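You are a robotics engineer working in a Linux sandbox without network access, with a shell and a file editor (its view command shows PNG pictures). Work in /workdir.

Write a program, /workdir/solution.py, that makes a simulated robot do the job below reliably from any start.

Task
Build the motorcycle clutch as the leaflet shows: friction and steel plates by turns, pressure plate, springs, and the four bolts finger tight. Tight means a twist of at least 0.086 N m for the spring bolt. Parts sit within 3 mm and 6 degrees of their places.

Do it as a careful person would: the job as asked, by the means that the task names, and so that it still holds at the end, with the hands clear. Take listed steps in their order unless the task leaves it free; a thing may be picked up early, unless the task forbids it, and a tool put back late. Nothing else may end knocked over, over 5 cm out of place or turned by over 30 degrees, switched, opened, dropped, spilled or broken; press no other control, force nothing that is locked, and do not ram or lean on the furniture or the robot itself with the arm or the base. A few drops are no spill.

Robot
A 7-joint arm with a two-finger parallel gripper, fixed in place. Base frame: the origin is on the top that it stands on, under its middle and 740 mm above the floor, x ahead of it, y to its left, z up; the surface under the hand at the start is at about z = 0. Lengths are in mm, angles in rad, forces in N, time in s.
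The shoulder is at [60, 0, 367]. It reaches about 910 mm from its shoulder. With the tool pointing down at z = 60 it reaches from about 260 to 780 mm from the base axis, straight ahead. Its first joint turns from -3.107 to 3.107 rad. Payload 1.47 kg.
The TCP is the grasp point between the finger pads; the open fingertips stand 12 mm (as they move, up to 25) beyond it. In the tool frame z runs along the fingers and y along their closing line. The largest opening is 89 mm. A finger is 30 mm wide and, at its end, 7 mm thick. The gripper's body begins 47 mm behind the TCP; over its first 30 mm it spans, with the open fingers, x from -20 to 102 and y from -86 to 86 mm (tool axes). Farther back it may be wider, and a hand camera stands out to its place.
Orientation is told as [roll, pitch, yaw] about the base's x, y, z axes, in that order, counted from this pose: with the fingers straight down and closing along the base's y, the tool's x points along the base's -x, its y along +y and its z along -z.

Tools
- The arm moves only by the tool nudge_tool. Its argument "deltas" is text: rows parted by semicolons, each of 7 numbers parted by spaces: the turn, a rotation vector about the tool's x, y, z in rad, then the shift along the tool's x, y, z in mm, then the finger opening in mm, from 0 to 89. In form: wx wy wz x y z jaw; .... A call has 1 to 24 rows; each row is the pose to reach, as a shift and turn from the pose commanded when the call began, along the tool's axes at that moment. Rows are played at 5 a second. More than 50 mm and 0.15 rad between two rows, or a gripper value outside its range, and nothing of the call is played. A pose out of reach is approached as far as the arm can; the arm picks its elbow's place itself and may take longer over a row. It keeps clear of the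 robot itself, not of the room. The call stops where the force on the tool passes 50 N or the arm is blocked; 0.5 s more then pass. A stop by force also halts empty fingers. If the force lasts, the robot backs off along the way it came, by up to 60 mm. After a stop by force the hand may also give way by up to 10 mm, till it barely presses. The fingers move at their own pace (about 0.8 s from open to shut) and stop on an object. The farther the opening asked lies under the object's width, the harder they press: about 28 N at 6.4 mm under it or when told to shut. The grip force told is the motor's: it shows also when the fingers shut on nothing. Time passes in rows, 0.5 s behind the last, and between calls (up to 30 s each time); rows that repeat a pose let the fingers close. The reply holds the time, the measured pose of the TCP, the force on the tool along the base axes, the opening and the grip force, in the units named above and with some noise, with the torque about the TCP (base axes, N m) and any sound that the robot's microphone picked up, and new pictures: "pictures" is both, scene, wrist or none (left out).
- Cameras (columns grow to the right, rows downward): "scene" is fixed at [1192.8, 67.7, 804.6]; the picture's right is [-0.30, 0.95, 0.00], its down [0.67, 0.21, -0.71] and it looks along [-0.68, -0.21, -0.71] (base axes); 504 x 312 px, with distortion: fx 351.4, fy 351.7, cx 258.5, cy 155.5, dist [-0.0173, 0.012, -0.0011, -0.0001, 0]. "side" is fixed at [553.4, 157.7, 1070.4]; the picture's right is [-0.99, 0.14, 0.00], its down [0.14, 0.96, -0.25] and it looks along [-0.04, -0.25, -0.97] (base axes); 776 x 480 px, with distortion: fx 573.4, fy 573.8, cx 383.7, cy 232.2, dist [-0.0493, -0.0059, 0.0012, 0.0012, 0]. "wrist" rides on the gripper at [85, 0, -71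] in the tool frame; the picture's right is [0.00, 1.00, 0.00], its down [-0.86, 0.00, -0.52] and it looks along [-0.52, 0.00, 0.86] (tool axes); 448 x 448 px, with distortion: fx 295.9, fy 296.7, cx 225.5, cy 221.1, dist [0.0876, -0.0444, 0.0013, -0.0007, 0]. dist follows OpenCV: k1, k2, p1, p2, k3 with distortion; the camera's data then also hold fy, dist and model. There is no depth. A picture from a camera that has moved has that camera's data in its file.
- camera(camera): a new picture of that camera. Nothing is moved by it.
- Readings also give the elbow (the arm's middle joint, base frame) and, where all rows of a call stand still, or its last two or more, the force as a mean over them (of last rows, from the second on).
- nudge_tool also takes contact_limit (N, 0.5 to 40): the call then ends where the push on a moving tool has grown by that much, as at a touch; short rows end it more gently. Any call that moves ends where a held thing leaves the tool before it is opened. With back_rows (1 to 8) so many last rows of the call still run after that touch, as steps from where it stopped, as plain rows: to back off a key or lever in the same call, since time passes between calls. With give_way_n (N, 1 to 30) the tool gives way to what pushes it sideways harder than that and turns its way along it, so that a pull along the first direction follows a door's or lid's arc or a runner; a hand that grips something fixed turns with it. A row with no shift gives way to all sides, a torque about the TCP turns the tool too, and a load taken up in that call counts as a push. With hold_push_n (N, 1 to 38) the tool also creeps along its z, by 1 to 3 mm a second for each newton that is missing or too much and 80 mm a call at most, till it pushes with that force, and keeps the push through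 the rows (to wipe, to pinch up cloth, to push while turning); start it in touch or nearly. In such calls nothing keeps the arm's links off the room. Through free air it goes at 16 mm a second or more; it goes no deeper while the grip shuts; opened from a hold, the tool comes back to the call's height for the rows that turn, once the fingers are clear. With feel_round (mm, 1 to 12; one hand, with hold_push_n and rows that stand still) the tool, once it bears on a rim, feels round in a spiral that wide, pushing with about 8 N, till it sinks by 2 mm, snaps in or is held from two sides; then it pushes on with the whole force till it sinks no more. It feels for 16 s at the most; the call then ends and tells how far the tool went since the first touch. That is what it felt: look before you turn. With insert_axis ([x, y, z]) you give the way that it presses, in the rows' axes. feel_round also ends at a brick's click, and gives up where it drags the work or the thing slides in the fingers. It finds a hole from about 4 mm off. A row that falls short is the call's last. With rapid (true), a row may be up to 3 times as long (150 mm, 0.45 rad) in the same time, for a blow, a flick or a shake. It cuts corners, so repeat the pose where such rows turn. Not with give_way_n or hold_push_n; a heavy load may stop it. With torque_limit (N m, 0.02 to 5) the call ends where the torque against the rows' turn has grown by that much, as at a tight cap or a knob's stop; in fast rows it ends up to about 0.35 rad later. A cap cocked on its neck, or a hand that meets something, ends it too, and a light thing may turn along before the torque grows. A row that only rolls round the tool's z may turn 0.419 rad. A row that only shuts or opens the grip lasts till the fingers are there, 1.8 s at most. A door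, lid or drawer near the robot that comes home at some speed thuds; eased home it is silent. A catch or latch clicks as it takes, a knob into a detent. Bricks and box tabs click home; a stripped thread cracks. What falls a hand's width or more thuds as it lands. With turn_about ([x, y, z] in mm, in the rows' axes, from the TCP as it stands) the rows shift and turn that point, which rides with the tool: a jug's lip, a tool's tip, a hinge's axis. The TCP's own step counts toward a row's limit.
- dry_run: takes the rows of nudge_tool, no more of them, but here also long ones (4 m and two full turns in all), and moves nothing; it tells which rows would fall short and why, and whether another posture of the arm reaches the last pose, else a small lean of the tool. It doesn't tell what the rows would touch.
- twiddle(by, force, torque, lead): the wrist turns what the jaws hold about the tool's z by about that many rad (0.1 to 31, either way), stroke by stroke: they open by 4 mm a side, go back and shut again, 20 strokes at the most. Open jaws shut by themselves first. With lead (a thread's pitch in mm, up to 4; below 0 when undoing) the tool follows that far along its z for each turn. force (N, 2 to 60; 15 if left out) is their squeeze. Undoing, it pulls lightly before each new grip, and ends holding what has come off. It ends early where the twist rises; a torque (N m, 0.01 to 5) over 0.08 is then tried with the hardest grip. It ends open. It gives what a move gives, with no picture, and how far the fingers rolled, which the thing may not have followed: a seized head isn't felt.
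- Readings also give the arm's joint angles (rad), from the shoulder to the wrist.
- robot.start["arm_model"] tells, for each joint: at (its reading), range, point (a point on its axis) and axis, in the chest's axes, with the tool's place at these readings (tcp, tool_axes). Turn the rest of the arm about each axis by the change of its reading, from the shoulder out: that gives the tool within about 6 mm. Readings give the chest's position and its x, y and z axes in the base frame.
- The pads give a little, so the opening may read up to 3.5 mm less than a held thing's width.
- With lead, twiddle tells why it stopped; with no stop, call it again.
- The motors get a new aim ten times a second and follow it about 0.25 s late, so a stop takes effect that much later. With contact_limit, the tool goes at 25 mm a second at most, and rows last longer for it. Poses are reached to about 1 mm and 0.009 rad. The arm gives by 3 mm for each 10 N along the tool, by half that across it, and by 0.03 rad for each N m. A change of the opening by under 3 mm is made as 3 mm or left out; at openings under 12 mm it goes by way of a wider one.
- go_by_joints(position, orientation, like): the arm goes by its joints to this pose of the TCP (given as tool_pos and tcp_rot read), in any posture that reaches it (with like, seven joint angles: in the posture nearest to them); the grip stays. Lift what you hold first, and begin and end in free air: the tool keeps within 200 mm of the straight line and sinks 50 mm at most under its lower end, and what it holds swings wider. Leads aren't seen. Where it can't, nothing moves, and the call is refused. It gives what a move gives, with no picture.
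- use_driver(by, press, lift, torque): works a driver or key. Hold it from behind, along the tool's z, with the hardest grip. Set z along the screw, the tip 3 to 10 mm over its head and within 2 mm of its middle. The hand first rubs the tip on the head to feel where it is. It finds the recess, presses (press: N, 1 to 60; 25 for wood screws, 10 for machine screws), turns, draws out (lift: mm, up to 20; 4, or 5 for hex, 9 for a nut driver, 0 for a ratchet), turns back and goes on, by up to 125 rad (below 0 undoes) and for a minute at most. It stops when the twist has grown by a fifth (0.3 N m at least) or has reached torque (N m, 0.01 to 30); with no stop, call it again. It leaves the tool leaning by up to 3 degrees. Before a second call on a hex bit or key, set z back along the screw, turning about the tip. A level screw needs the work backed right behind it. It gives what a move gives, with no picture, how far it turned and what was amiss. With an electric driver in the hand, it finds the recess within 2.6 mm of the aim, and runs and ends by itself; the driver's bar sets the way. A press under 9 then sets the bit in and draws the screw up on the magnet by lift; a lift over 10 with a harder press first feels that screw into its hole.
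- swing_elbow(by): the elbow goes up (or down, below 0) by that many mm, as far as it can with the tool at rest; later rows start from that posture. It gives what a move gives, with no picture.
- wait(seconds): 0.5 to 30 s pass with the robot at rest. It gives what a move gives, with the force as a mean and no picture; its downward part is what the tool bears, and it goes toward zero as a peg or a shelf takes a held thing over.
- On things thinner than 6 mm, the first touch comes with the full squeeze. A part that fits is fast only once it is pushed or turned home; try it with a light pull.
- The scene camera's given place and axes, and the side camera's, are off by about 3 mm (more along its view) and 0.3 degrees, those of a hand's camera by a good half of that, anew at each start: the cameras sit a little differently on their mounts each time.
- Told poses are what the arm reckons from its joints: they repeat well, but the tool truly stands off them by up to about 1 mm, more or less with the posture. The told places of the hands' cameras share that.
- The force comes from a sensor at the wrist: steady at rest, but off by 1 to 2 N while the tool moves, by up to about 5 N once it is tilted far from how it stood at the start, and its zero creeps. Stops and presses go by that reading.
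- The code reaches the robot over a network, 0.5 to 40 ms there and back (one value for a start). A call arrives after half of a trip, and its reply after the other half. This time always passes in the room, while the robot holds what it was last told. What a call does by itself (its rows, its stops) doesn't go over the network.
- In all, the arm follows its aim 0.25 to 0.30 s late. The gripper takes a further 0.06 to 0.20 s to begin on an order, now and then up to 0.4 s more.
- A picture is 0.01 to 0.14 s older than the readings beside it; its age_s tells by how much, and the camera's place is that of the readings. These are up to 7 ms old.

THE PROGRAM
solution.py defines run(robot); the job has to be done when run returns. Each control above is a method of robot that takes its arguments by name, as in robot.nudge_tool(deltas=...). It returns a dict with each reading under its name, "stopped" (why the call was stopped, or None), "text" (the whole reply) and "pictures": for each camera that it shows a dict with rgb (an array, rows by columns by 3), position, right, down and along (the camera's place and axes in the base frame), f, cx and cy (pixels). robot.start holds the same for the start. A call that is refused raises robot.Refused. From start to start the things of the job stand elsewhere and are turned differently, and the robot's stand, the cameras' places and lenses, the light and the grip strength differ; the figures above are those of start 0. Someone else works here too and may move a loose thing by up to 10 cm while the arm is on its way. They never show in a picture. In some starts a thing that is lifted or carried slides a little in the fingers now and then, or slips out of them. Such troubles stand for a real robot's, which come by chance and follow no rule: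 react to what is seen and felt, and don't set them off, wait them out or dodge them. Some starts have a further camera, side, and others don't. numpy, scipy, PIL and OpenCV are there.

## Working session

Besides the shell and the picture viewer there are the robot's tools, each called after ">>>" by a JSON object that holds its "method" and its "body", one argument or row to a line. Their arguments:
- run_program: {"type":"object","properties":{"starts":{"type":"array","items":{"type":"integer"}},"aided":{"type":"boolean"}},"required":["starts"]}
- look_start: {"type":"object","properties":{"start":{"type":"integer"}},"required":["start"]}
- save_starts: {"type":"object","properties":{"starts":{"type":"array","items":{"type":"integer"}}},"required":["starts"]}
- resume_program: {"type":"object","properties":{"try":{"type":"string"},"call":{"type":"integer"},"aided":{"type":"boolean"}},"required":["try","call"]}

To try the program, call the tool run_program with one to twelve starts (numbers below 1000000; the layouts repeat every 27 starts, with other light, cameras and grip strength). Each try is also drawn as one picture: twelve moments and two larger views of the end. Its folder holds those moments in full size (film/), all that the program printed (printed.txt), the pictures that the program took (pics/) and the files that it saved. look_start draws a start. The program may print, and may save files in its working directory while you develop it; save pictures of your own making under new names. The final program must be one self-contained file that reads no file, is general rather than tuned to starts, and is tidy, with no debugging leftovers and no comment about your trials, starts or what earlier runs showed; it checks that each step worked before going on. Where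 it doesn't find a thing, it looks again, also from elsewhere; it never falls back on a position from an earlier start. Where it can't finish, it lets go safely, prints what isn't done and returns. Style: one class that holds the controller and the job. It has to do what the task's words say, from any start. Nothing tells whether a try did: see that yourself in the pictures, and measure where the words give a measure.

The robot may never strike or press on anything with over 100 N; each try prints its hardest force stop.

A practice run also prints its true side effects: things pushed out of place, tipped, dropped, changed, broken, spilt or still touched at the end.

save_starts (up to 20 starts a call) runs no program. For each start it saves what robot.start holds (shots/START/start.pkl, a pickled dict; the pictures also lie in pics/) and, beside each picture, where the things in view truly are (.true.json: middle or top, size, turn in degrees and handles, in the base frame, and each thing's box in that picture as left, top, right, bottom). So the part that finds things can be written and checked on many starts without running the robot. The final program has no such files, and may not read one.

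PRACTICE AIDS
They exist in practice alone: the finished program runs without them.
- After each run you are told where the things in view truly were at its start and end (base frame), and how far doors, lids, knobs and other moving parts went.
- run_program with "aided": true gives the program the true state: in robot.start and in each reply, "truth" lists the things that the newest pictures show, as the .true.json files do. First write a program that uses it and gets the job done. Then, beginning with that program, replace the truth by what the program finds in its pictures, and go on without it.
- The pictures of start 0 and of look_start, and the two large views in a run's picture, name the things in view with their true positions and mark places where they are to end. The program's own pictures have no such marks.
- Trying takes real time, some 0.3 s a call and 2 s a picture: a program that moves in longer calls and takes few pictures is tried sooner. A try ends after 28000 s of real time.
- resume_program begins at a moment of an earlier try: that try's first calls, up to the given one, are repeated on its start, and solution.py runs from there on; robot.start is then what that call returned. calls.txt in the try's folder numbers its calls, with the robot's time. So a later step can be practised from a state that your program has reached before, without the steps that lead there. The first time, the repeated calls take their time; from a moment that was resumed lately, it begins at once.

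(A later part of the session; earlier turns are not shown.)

View /workdir/v/m.png

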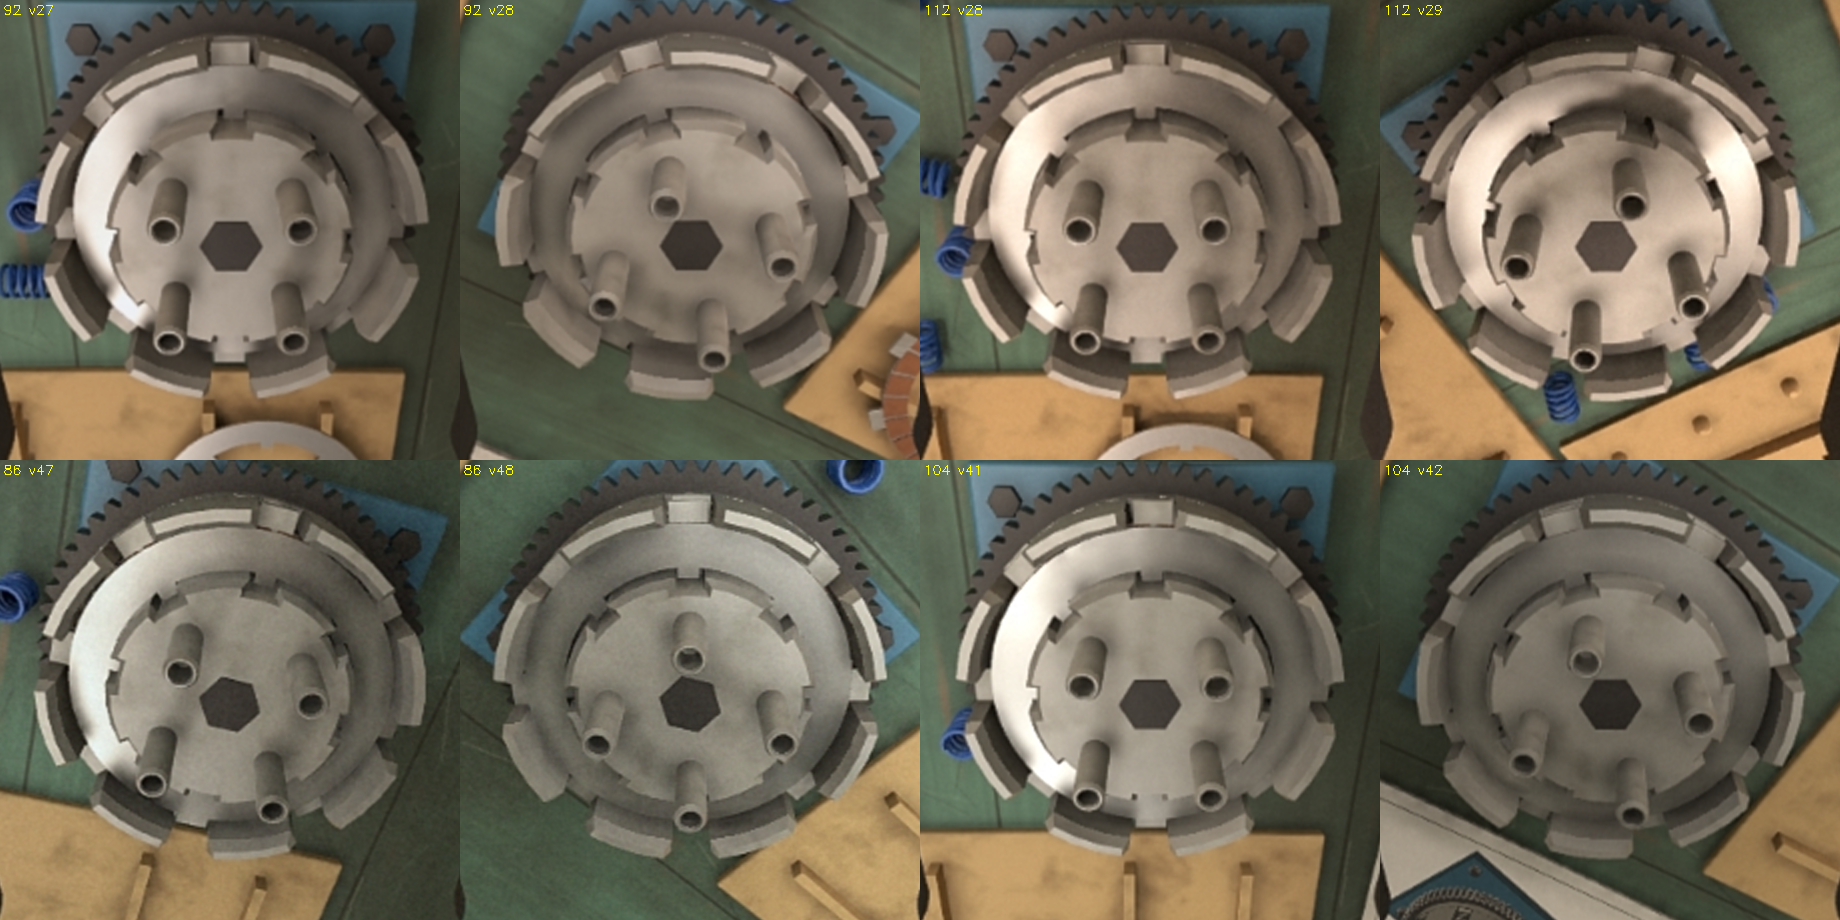

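```bash
cd /workdir; dev/lg 040_start112 260 | head -14; echo; grep -h calibrate_camera runs/03[7-9]*/log.txt runs/040*/log.txt | sed 's/.*calibrate_camera//' | cut -c1-120
```

```text
   7    12  locate_basket v3 [bas<513.9 117.1 0.0|y0 t0.0>q0.56 ben<513.9 117.1 0.0|y0 t0.0>q0.00] 
  11    19    * nudge_tool stopped in row 10: the force on the tool changed by as much  [532.8, 135.5, 122.0] F [0.1, -0.3, 0.3] w 0.0 
  27    44  calibrate_camera  [bas<510.3 116.6 0.7|y0 t0.0>q0.56 [-1.5  2.5  0.5 -2.1  1.8 -1. ]] 
  35    63  survey  [pre<196.5 124.3 11.6|y-5 t0.8>q0.65 ste<321.1 266.4 15.1|y-1 t0.5>q0.56 ste<170.8 259.1 14.7|y-1 t0.8>q0.54 ste<328.2 99.3 14.3|y0 t1.0>q0.47 fri<850.7 258.0 15.9|y0 t0.6>q0.48 fri<851.1 98.7 15.3|y0 t0.6>q0.47 fri<696.9 257.2 17.0|y0 t0.9
  35    63  ===== friction plate 0
  37    67  inspect fri<694.7 258.8 14.1|y0 t0.4>q0.65  
  37    67  plan_grasp {cost=1.16 least=0.50 depth=4.00 width=21 opening=27 pose=<642.5 258.7 35.3|y-90 t0.4> touch=False total=2.52}  
  47    84  pick  [21.20 fri<-1.1 52.2 21.2|y-90 t0.7>q0.00 [ 0.4  0.9  0.   1.4 -0.1  0.8 -1.1]] 
  48    84    measure_held fri<693.1 250.5 31.2|y-1 t0.3>q0.62 [fri<-3.2 51.3 20.8|y-88 t0.8>q0.62 21.20 v17 true-est [0.9 3.5 2.8] tilt 0] 
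  48    84    plan_release {cost=0.48 step=step seat=<0.0 0.0 51.0|y-90 t0.0> pose=<512.0 167.9 72.7|y-178 t0.8> rise=29.00 total=3.77}  
  52    90    measure_held fri<510.7 116.6 120.8|y-90 t0.0>q0.62 [fri<-2.8 51.2 20.8|y-88 t0.8>q0.62 21.20 v18 true-est [ 3.3 -0.6  3.2] tilt 0] 
  54    92    measure_held fri<509.8 117.4 104.5|y-90 t0.1>q0.61 [fri<-2.6 51.4 21.1|y-88 t0.7>q0.61 21.20 v19 true-est [ 3.2 -1.4  3.5] tilt 0] 
  59    99  place  [<511.1 168.6 133.9|y-178 t0.8> 0 [0.3 0.4 0.  2.2 0.  0.6 0.3]] 
  65   108  sight_fitted fri<510.2 116.2 53.8|y-14 t1.9>q0.39 v21 

  [bas<479.3 -171.7 -0.0|y-225 t0.0>q0.56 [-0.3  1.8  0.3 -1.6  3.1 -0.4]] 
  [bas<475.6 -287.7 -0.2|y-225 t0.0>q0.55 [-0.1  1.1 -2.2 -1.5 -2.  -0.3]] 
  [bas<509.7 17.4 -0.1|y0 t0.0>q0.56 [ 1.2  0.5  2.8  0.7  1.4 -0.7]] 
  [bas<510.5 116.4 -0.2|y-0 t0.0>q0.58 [ 0.8 -0.2  4.1 -0.4 -0.4 -0.6]] 
  [bas<442.9 -207.0 0.2|y-225 t0.0>q0.58 [-0.4  1.8 -0.9 -3.2  1.   0.1]] 
  [bas<540.8 132.1 0.4|y-0 t0.0>q0.56 [-1.3  0.9  1.1 -3.6  6.4 -0.9]] 
  [bas<509.7 116.6 0.1|y-0 t0.0>q0.57 [ 0.4  1.  -2.2  0.9  0.3 -0.1]] 
  [bas<443.3 -136.5 0.2|y-225 t0.0>q0.58 [ 0.5 -0.8  3.2  2.8  1.9  0.6]] 
  [bas<477.3 -172.3 -0.4|y-225 t0.0>q0.57 [ 0.7 -0.1 -0.3 -2.3  2.8  0.1]] 
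  [bas<443.2 -207.6 0.2|y-225 t0.0>q0.58 [-0.7 -1.5  0.3 -4.6  2.9 -0.4]] 
  [bas<509.8 117.2 -0.1|y0 t0.0>q0.57 [-0.9 -0.1 -3.2 -3.6  2.8 -0.6]] 
  [bas<478.6 -172.1 0.5|y-225 t0.0>q0.57 [-3.   0.1  0.3  0.9  2.3  0.3]] 
  [bas<510.0 117.4 0.2|y0 t0.0>q0.58 [ 0.2 -0.7  0.9 -0.9  1.5  0.3]] 
  [bas<509.6 116.7 0.1|y0 t0.0>q0.58 [ 0.1  1.   1.7  0.3  4.4 -0.8]] 
  [bas<509.6 116.8 0.0|y0 t0.0>q0.57 [ 0.3 -0.8 -1.4 -0.9  2.2 -0. ]] 
  [bas<509.7 117.0 -0.2|y-0 t0.0>q0.58 [ 1.2 -1.   3.3  0.6 -1.9 -0.1]] 
  [bas<443.7 -136.0 0.0|y-225 t0.0>q0.58 [-0.2  0.1  1.2  0.9 -1.7  0.5]] 
  [bas<509.8 117.0 -0.0|y-0 t0.0>q0.56 [-0.3 -0.1 -2.1  1.5  1.9  0.1]] 
  [bas<478.7 -172.3 1.0|y-225 t0.0>q0.57 [ 0.5  0.3  3.  -1.8  5.9 -0.9]] 
  [bas<479.2 -100.8 0.0|y-225 t0.0>q0.58 [-0.6  1.7  0.5 -2.5  1.6 -0.4]] 
  [bas<509.4 116.5 -0.2|y-0 t0.0>q0.55 [ 0.5  0.2 -1.2  2.1  0.5 -0.2]] 
  [bas<510.4 16.8 0.2|y-0 t0.0>q0.56 [-1.   0.5  0.2 -4.6  0.3 -0.9]] 
  [bas<510.6 116.6 0.2|y0 t0.0>q0.57 [-0.7  0.7 -1.4 -2.9  4.7  0.3]] 
  [bas<479.1 -172.1 0.5|y-225 t0.0>q0.58 [ 0.4 -1.1  0.8  2.   5.5  0.1]] 
  [bas<510.0 16.8 0.1|y0 t0.0>q0.56 [ 0.6  0.2 -2.3  0.5  0.9 -0.2]] 
  [bas<510.7 116.4 0.3|y-0 t0.0>q0.57 [ 0.9  1.8  1.8 -1.2  1.2  0. ]] 
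  [bas<475.8 -287.5 -0.1|y-225 t0.0>q0.56 [ 0.5  0.7  1.3 -2.1  1.9  0.9]] 
  [bas<477.9 -172.2 -0.3|y-225 t0.0>q0.57 [-0.9 -1.5  0.4 -2.9  2.4 -0.5]] 
  [bas<510.0 17.2 0.0|y0 t0.0>q0.58 [ 1.   1.   1.3 -0.1  2.2 -0.3]] 
  [bas<510.4 117.0 0.5|y0 t0.0>q0.58 [-1.5  0.3  1.2 -1.   0.8 -0.1]] 
  [bas<478.2 -100.9 -0.1|y-225 t0.0>q0.56 [ 1.3 -1.2 -1.6 -1.   1.6 -0.6]] 
  [bas<510.5 16.7 0.3|y-0 t0.0>q0.57 [-1.6 -0.9  0.7  2.4  0.1 -0.9]] 
  [bas<510.5 116.7 0.1|y-0 t0.0>q0.58 [-0.7  0.4 -1.  -1.2  1.1 -0.6]] 
  [bas<508.9 116.4 0.2|y0 t0.0>q0.55 [-1.3 -1.1  3.1  1.3  2.6  0.8]] 
  [bas<475.9 -287.8 0.3|y-225 t0.0>q0.53 [ 0.  -0.3 -5.8  2.1 -1.5  0.1]] 
  [bas<510.3 116.6 0.7|y0 t0.0>q0.56 [-1.5  2.5  0.5 -2.1  1.8 -1. ]] 
  [bas<509.4 116.5 -0.3|y-0 t0.0>q0.56 [ 0.4  0.4 -1.3  2.4  0.9 -0.2]] 
  [bas<510.5 16.8 0.0|y-0 t0.0>q0.56 [-0.8  0.5  0.4 -4.2 -0.3 -0.7]] 
  [bas<510.6 116.6 0.3|y0 t0.0>q0.58 [-0.6  0.8 -1.6 -2.8  4.8  0.2]] 
  [bas<443.7 -207.9 0.1|y-225 t0.0>q0.57 [ 0.6  0.3  0.9 -1.2 -2.2  0. ]] 
  [bas<444.2 -206.8 0.1|y-225 t0.0>q0.55 [-1.3 -0.2  0.1 -1.9 -1.  -0.1]] 
  [bas<510.2 116.7 0.7|y-0 t0.0>q0.57 [-2.  -1.6 -3.3 -3.6 -0.9 -0.6]] 
```

```bash
cd /workdir; dev/lg 040_start91 230 | awk '/===== bolt 12/{f=1} f' | head -120
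```

```text
 446   665  ===== bolt 12
 450   673  search_for  [bol<641.9 -88.6 12.6|y-242 t5.2>q0.30 bol<666.7 -116.5 15.7|y-73 t2.0>q0.27 bol<590.1 -4.3 12.5|y-138 t15.3>q0.25 bol<526.0 -15.7 16.0|y-58 t51.5>q0.47] (8s)
 457   692  inspect bol<526.7 -17.7 14.2|y-229 t0.8>q0.52  
 457   692  plan_grasp {cost=0.30 least=4 depth=7.00 width=14 opening=20 pose=<526.6 -17.3 43.3|y-199 t0.8> touch=False total=0.70}  
 471   712  pick  [12.10 bol<-0.0 0.0 29.6|y30 t0.1>q0.00 [-0.   0.5 -0.   2.2  0.   0.4  0.3]] 
 472   713    measure_held bol<526.3 -17.6 29.7|y-229 t0.5>q0.20 [bol<-0.0 -0.4 29.7|y30 t0.2>q0.20 12.10 v108 true-est [-0.3 -1.4  0.3] tilt 0] 
 472   713    plan_release {cost=0.01 step=step seat=<19.1 19.1 97.0|y-15 t0.0> pose=<417.0 -207.1 126.8|y-210 t0.2> rise=6.50 total=0.01}  
 476   718    measure_held bol<417.5 -205.9 129.5|y-240 t0.1>q0.20 [bol<0.1 -0.7 29.7|y29 t0.3>q0.20 12.10 v109 true-est [-0.5 -1.1  0.5] tilt 1] 
 478   720    measure_held bol<417.3 -206.9 112.8|y-240 t0.1>q0.12 [bol<0.2 -0.8 29.8|y29 t0.3>q0.12 12.10 v110 true-est [-0.3 -1.1  0.2] tilt 1] 
 481   723      * nudge_tool stopped in row 6: the force on the tool changed by as much a [416.6, -206.2, 132.9] F [0.4, 0.9, -0.1] w 12.1 
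 481   723    feel_in  <416.6 -206.2 132.9|y-211 t0.3> 
 484   727  place  [<416.5 -206.5 165.2|y-210 t0.2> 0 [-0.5  0.1 -0.   2.5 -0.   0.6  0. ]] 
 487   730  sight_fitted bol<416.4 -206.6 101.4|y-241 t1.7>q0.39 v111 
 493   786    * twiddle  [416.9, -206.0, 128.3] F [0.0, 0.8, -0.2] w 18.7 {'fingers rolled': 13.003, 'strokes': 6}
 495   836    * twiddle  [417.0, -206.6, 126.2] F [-0.2, 0.7, -0.2] w 18.7 {'fingers rolled': 13.003, 'strokes': 6}
 497   873    * twiddle it turns too hard, or the strokes slip, at about 0.09 N m [416.5, -206.6, 124.7] F [-0.3, 0.9, -0.4] w 19.1 {'fingers rolled': 8.203, 'strokes': 5}
 509   888  tighten  [0.09 0.11 0.14 0.16 0.19] 
 513   893  sight_fitted bol<416.8 -206.9 97.2|y-249 t3.9>q0.40 v113 
 513   893  ===== bolt 13
 521   905  inspect bol<642.1 -88.6 10.9|y27 t0.2>q0.33  (3s)
 521   905  plan_grasp {cost=0.10 least=4 depth=7.00 width=14 opening=20 pose=<642.2 -88.6 40.0|y-183 t0.2> touch=False total=4.88}  
 533   925  pick  [12.10 bol<-0.0 -0.0 28.9|y-210 t0.1>q0.00 [-0.2  0.8  0.   1.7 -0.   0.6 -0.1]] 
 534   926    measure_held bol<641.6 -88.5 27.1|y28 t0.4>q0.13 [bol<0.2 -0.0 29.1|y-210 t0.3>q0.13 12.10 v118 true-est [-0.6 -1.5 -1.1] tilt 0] 
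 534   926    plan_release {cost=0.03 step=step seat=<-19.1 19.1 97.0|y-135 t0.0> pose=<444.0 -233.7 126.2|y-210 t0.3> rise=6.50 total=0.03}  
 538   931    measure_held bol<444.5 -233.8 129.1|y-0 t0.3>q0.14 [bol<0.0 0.2 29.0|y-210 t0.4>q0.14 12.10 v119 true-est [-0.5 -0.2 -1.1] tilt 1] 
 540   933    measure_held bol<447.6 -236.9 108.6|y0 t0.1>q0.15 [bol<4.7 1.6 32.9|y-210 t0.5>q0.15 12.10 v120 true-est [-3.6  2.9  2.4] tilt 1] 
 542   935      * nudge_tool stopped in row 5: the force on the tool changed by as much a [441.4, -229.3, 138.6] F [0.0, 0.6, 0.0] w 12.1 
 545   938      * nudge_tool stopped in row 5: the force on the tool changed by as much a [440.4, -230.1, 138.7] F [-0.6, 0.7, 0.0] w 12.1 
 550   943      * nudge_tool stopped in row 5: the force on the tool changed by as much a [440.5, -231.0, 138.4] F [-0.4, 0.7, -0.7] w 12.1 
 550   943    feel_in  <440.5 -231.0 138.4|y-210 t0.5> 
 551   944    * nudge_tool  [440.5, -231.0, 138.5] F [-0.3, 0.6, -0.6] w 18.7 {'heard': 'thud'}
 553   946  place  [<440.3 -230.7 170.6|y-210 t0.5> 0 [-0.5  0.2 -0.   2.3  0.   0.6 -0. ]] 
 560   961  sight_fitted  v123 
 560   961  PRINT Setback: the bolt is not in its seat.
 560   961  ===== bolt 13
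 587  1067  search_for  [bol<590.1 -4.3 12.5|y-138 t15.3>q0.25 bol<666.6 -116.4 11.0|y-257 t1.3>q0.33 bol<400.8 -155.7 77.6|y-59 t77.5>q0.28] (76s)
 591  1091  inspect   (6s)
 595  1105  search_for  [bol<590.1 -4.3 12.5|y-138 t15.3>q0.25 bol<666.6 -116.4 11.0|y-257 t1.3>q0.33 bol<349.9 -266.6 10.6|y62 t69.8>q0.30] (3s)
 603  1120  inspect   
 620  1192  search_for  [bol<590.1 -4.3 12.5|y-138 t15.3>q0.25 bol<666.6 -116.4 11.0|y-257 t1.3>q0.33 bol<401.3 -256.4 79.7|y59 t80.9>q0.30] (50s)
 625  1214  inspect   
 638  1266  search_for  [bol<590.1 -4.3 12.5|y-138 t15.3>q0.25 bol<666.6 -116.4 11.0|y-257 t1.3>q0.33 bol<454.7 -272.2 82.1|y-259 t87.2>q0.28] (37s)
 642  1282  inspect   (6s)
 664  1375  search_for  [bol<590.1 -4.3 12.5|y-138 t15.3>q0.25 bol<666.6 -116.4 11.0|y-257 t1.3>q0.33 bol<420.9 -258.1 86.1|y-113 t88.7>q0.27] (62s)
 669  1397  inspect   
 735  1637  search_for  [bol<590.1 -4.3 12.5|y-138 t15.3>q0.25 bol<666.6 -116.4 11.0|y-257 t1.3>q0.33] (117s)
 743  1653  inspect bol<666.7 -116.5 11.4|y47 t2.0>q0.34  
 743  1653  plan_grasp {cost=0.49 least=4 depth=7.00 width=14 opening=20 pose=<667.4 -115.7 40.5|y-163 t2.0> touch=False total=3.93}  
 755  1670  pick  [12.10 bol<0.1 0.0 29.2|y-210 t0.2>q0.00 [-0.2  0.9 -0.   1.5 -0.   0.7 -0.5]] 
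 756  1671    measure_held bol<667.0 -116.7 27.3|y47 t1.7>q0.17 [bol<0.4 0.4 29.4|y-210 t0.2>q0.17 12.10 v206 true-est [-1.  -0.3 -0.3] tilt 1] 
 756  1671    plan_release {cost=0.04 step=step seat=<-19.1 19.1 97.0|y-135 t0.0> pose=<444.1 -233.2 126.5|y-210 t0.2> rise=6.50 total=0.04}  
 760  1676    measure_held bol<445.0 -234.2 129.7|y0 t0.2>q0.19 [bol<0.2 0.4 29.2|y-210 t0.2>q0.19 12.10 v207 true-est [-1.   0.2 -0.7] tilt 2] 
 762  1678    measure_held bol<447.1 -235.8 108.5|y0 t0.3>q0.13 [bol<4.4 0.7 32.8|y-210 t0.2>q0.13 12.10 v208 true-est [-4.1  1.8  3.5] tilt 3] 
 764  1680      * nudge_tool stopped in row 6: the force on the tool changed by as much a [441.0, -231.1, 137.6] F [-0.2, 0.9, 0.5] w 12.1 
 764  1680    feel_in  <441.0 -231.1 137.6|y-210 t0.4> 
 767  1684  place  [<440.9 -231.0 169.7|y-209 t0.2> 0 [-0.5  0.2 -0.   2.3  0.   0.6 -0. ]] 
 774  1699  sight_fitted  v211 
 774  1699  PRINT Setback: the bolt is not in its seat.
 774  1699  ===== bolt 13
 805  1828  search_for  [bol<590.1 -4.3 12.5|y-138 t15.3>q0.25 bol<415.5 -229.4 82.5|y42 t33.2>q0.40 bol<385.9 -181.9 80.9|y-10 t57.1>q0.28] (86s)
 809  1849  inspect bol<413.7 -228.7 79.3|y5 t8.1>q0.34  (6s)
 809  1849  plan_grasp {cost=6.71 least=4 depth=7.00 width=14 opening=20 pose=<408.4 -237.1 108.8|y-145 t8.1> touch=False total=11.22}  
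 824  1876  pick  [16.80 bol<11.5 0.0 28.7|y-150 t0.2>q0.00 [-0.6  0.3  0.   2.3 -0.   0.7 -1.2]] 
 825  1877    measure_held bol<414.1 -228.6 95.4|y5 t8.1>q0.25 [bol<12.4 -1.3 29.4|y-150 t0.3>q0.25 16.80 v230 true-est [-0.1 -2.4  2.6] tilt 57] 
 825  1877    plan_release {cost=0.04 step=step seat=<-19.1 19.1 97.0|y-195 t0.0> pose=<432.8 -228.5 126.5|y-210 t0.3> rise=6.50 total=0.04}  
 829  1882    measure_held bol<443.8 -234.4 130.7|y-60 t0.2>q0.22 [bol<12.5 -0.9 29.4|y-150 t0.4>q0.22 16.80 v231 true-est [-1.8 -0.6  2.3] tilt 56] 
 831  1884    measure_held bol<444.7 -233.7 112.0|y-60 t0.2>q0.16 [bol<12.7 -0.9 29.6|y-150 t0.5>q0.16 16.80 v232 true-est [-1.7 -0.3  3. ] tilt 56] 
 837  1889    feel_in  <432.7 -227.8 132.0|y-211 t0.3> 
 840  1893  place  [<433.1 -227.5 162.8|y-211 t0.4> 0 [-0.5  0.2 -0.1  2.4  0.   0.6 -0. ]] 
 843  1896  sight_fitted bol<443.7 -234.0 102.2|y-250 t5.9>q0.28 v233 
 849  1924    * twiddle the grip shut on nothing [444.8, -234.3, 127.3] F [-0.4, 0.6, -0.7] w 0.0 {'fingers rolled': 3.491, 'strokes': 2}
 849  1924  tighten RAISED Setback('the fingers lost the bolt')
 849  1924  PRINT Setback: the fingers lost the bolt.
 858  1941  sight_fitted  v237 
 858  1941  PRINT Setback: the bolt is not in its seat.
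 858  1941  ===== bolt 13
 866  1968  search_for  [bol<590.1 -4.3 12.5|y-138 t15.3>q0.25 bol<385.9 -181.9 80.9|y-10 t57.1>q0.28 bol<532.1 -337.6 11.9|y-87 t0.7>q0.34] (24s)
 870  1990  inspect   (5s)
 935  2229  search_for  [bol<590.1 -4.3 12.5|y-138 t15.3>q0.25 bol<532.1 -337.6 11.9|y-87 t0.7>q0.34] (117s)
 943  2243  inspect bol<533.4 -340.7 15.7|y-260 t71.3>q0.45  
 943  2243  plan_grasp {cost=9.26 least=1.50 depth=2.50 width=19 opening=25 pose=<536.7 -331.6 38.0|y-264 t41.7> touch=True total=28.67}  
 959  2264    * nudge_tool stopped in row 8: the force on the tool changed by as much a [536.6, -331.7, 37.6] F [0.2, 0.6, -0.4] w 25.0 
 961  2266  pick  [18.70 bol<-8.0 -0.0 22.4|y4 t68.1>q0.00 [-0.2  0.8 -0.3  1.9 -1.1  0.6  2. ]] 
 962  2267    measure_held bol<533.4 -340.8 31.3|y-261 t71.6>q0.35 [bol<-8.1 -0.1 22.4|y4 t68.0>q0.35 18.70 v278 true-est [-1.4 -0.2 -0.3] tilt 110] 
 962  2267    plan_release {cost=11.92 step=step seat=<19.1 -19.1 97.0|y60 t0.0> pose=<465.5 -169.3 98.1|y-153 t68.0> rise=6.50 total=16.97}  
 966  2274    measure_held bol<444.2 -180.0 129.6|y-165 t0.2>q0.35 [bol<-8.3 0.0 22.1|y4 t67.9>q0.35 18.70 v279 true-est [-0.2 -1.   0.4] tilt 2] 
 968  2276    measure_held bol<445.6 -181.7 113.5|y-165 t0.1>q0.32 [bol<-8.4 0.2 22.1|y4 t67.8>q0.32 18.70 v280 true-est [-0.6 -0.3 -0.5] tilt 2] 
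 970  2279      * nudge_tool stopped in row 4: the force on the tool changed by as much a [465.6, -169.7, 107.7] F [0.2, 1.0, -0.2] w 18.7 
 975  2284      * nudge_tool stopped in row 6: the force on the tool changed by as much a [465.2, -168.7, 103.5] F [0.1, 0.8, -0.2] w 18.7 
 975  2284    feel_in  <465.2 -168.7 103.5|y-154 t68.0> 
 978  2287  place  [<474.6 -164.5 128.0|y-154 t68.0> 0 [-0.   1.1 -0.1  1.3 -0.5  1.9 -0.4]] 
 982  2293  sight_fitted bol<444.0 -179.8 102.5|y-226 t0.5>q0.35 v281 
 988  2350    * twiddle  [444.2, -179.5, 128.2] F [0.3, 0.6, -1.2] w 18.7 {'fingers rolled': 13.003, 'strokes': 6}
 990  2400    * twiddle  [443.9, -178.8, 126.7] F [0.3, 0.5, -0.9] w 18.7 {'fingers rolled': 13.003, 'strokes': 6}
 992  2446    * twiddle the twist at the wrist rose to the torque asked for [443.8, -179.2, 125.0] F [-0.2, 0.1, -1.0] w 18.7 {'fingers rolled': 9.372, 'strokes': 6}
1007  2462  tighten  [0.21 0.16 0.12 0.05 0.00 0.20 0.21] 
1011  2466  sight_fitted bol<444.0 -179.8 97.3|y-254 t2.9>q0.39 v283 
1011  2466  ===== bolt 14
1032  2542    POSTURE [0.11, 0.03, -0.03, 2.45, -1.03, 1.06, 2.37] [-0.255, 0.031, 0.337, 2.452, -1.037, 1.072, 2.372]
1075  2680  search_for  [bol<590.1 -4.3 12.5|y-138 t15.3>q0.25] (99s)
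1082  2697  inspect bol<590.3 -4.7 11.3|y-68 t11.4>q0.36  
1082  2697  plan_grasp {cost=0.38 least=4 depth=7.00 width=14 opening=20 pose=<594.7 -8.4 39.8|y-159 t11.4> touch=False total=0.40}  
1098  2718  pick  [12.10 bol<0.1 0.0 29.5|y-90 t0.6>q0.00 [-0.1  0.7  0.   1.8  0.1  0.8 -0.5]] 
1099  2718    measure_held bol<590.9 -5.0 27.0|y-68 t11.1>q0.21 [bol<-0.0 0.1 29.4|y-90 t0.6>q0.21 12.10 v318 true-est [ 0.1 -1.   0. ] tilt 7] 
1099  2718    plan_release {cost=0.03 step=step seat=<-19.1 19.1 97.0|y-255 t0.0> pose=<444.0 -233.8 126.5|y-210 t0.6> rise=6.50 total=0.03}  
1103  2723    measure_held bol<444.4 -233.7 129.5|y-120 t0.3>q0.20 [bol<-0.1 0.6 29.3|y-90 t0.6>q0.20 12.10 v319 true-est [-0.4 -0.3 -0.5] tilt 6] 
1105  2725    measure_held bol<444.7 -233.9 112.9|y-120 t0.3>q0.11 [bol<-0.1 0.5 29.3|y-90 t0.5>q0.11 12.10 v320 true-est [-0.7 -0.1  0.1] tilt 6] 
1107  2728      * nudge_tool stopped in row 5: the force on the tool changed by as much a [444.2, -233.4, 134.9] F [-0.3, -2.0, -0.9] w 12.1 
1107  2728    feel_in  <444.2 -233.4 134.9|y-211 t0.3> 
1110  2732  place  [<443.9 -232.8 167.4|y-211 t0.5> 0 [-0.5  0.2 -0.   2.3  0.   0.6 -0. ]] 
1113  2736  sight_fitted bol<443.3 -233.5 101.4|y-240 t1.3>q0.32 v321 
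1119  2791    * twiddle  [444.0, -233.8, 128.5] F [0.2, 0.3, -0.6] w 18.7 {'fingers rolled': 13.003, 'strokes': 6}
1121  2841    * twiddle  [444.1, -233.5, 126.1] F [0.4, -0.2, -0.6] w 18.7 {'fingers rolled': 13.003, 'strokes': 6}
1123  2888    * twiddle the twist at the wrist rose to the torque asked for [443.9, -233.6, 124.6] F [0.2, -0.2, -0.6] w 18.7 {'fingers rolled': 9.372, 'strokes': 6}
1141  2905  tighten  [-0.01 0.13 0.18 0.19 0.19] 
1145  2910  sight_fitted bol<443.9 -233.9 97.3|y-250 t3.5>q0.36 v323 
1145  2910  ===== bolt 15
1165  2977  search_for  [bol<350.0 -266.6 10.5|y30 t67.7>q0.29] (36s)
1173  2994  inspect   
1238  3237  search_for  [] (123s)
```

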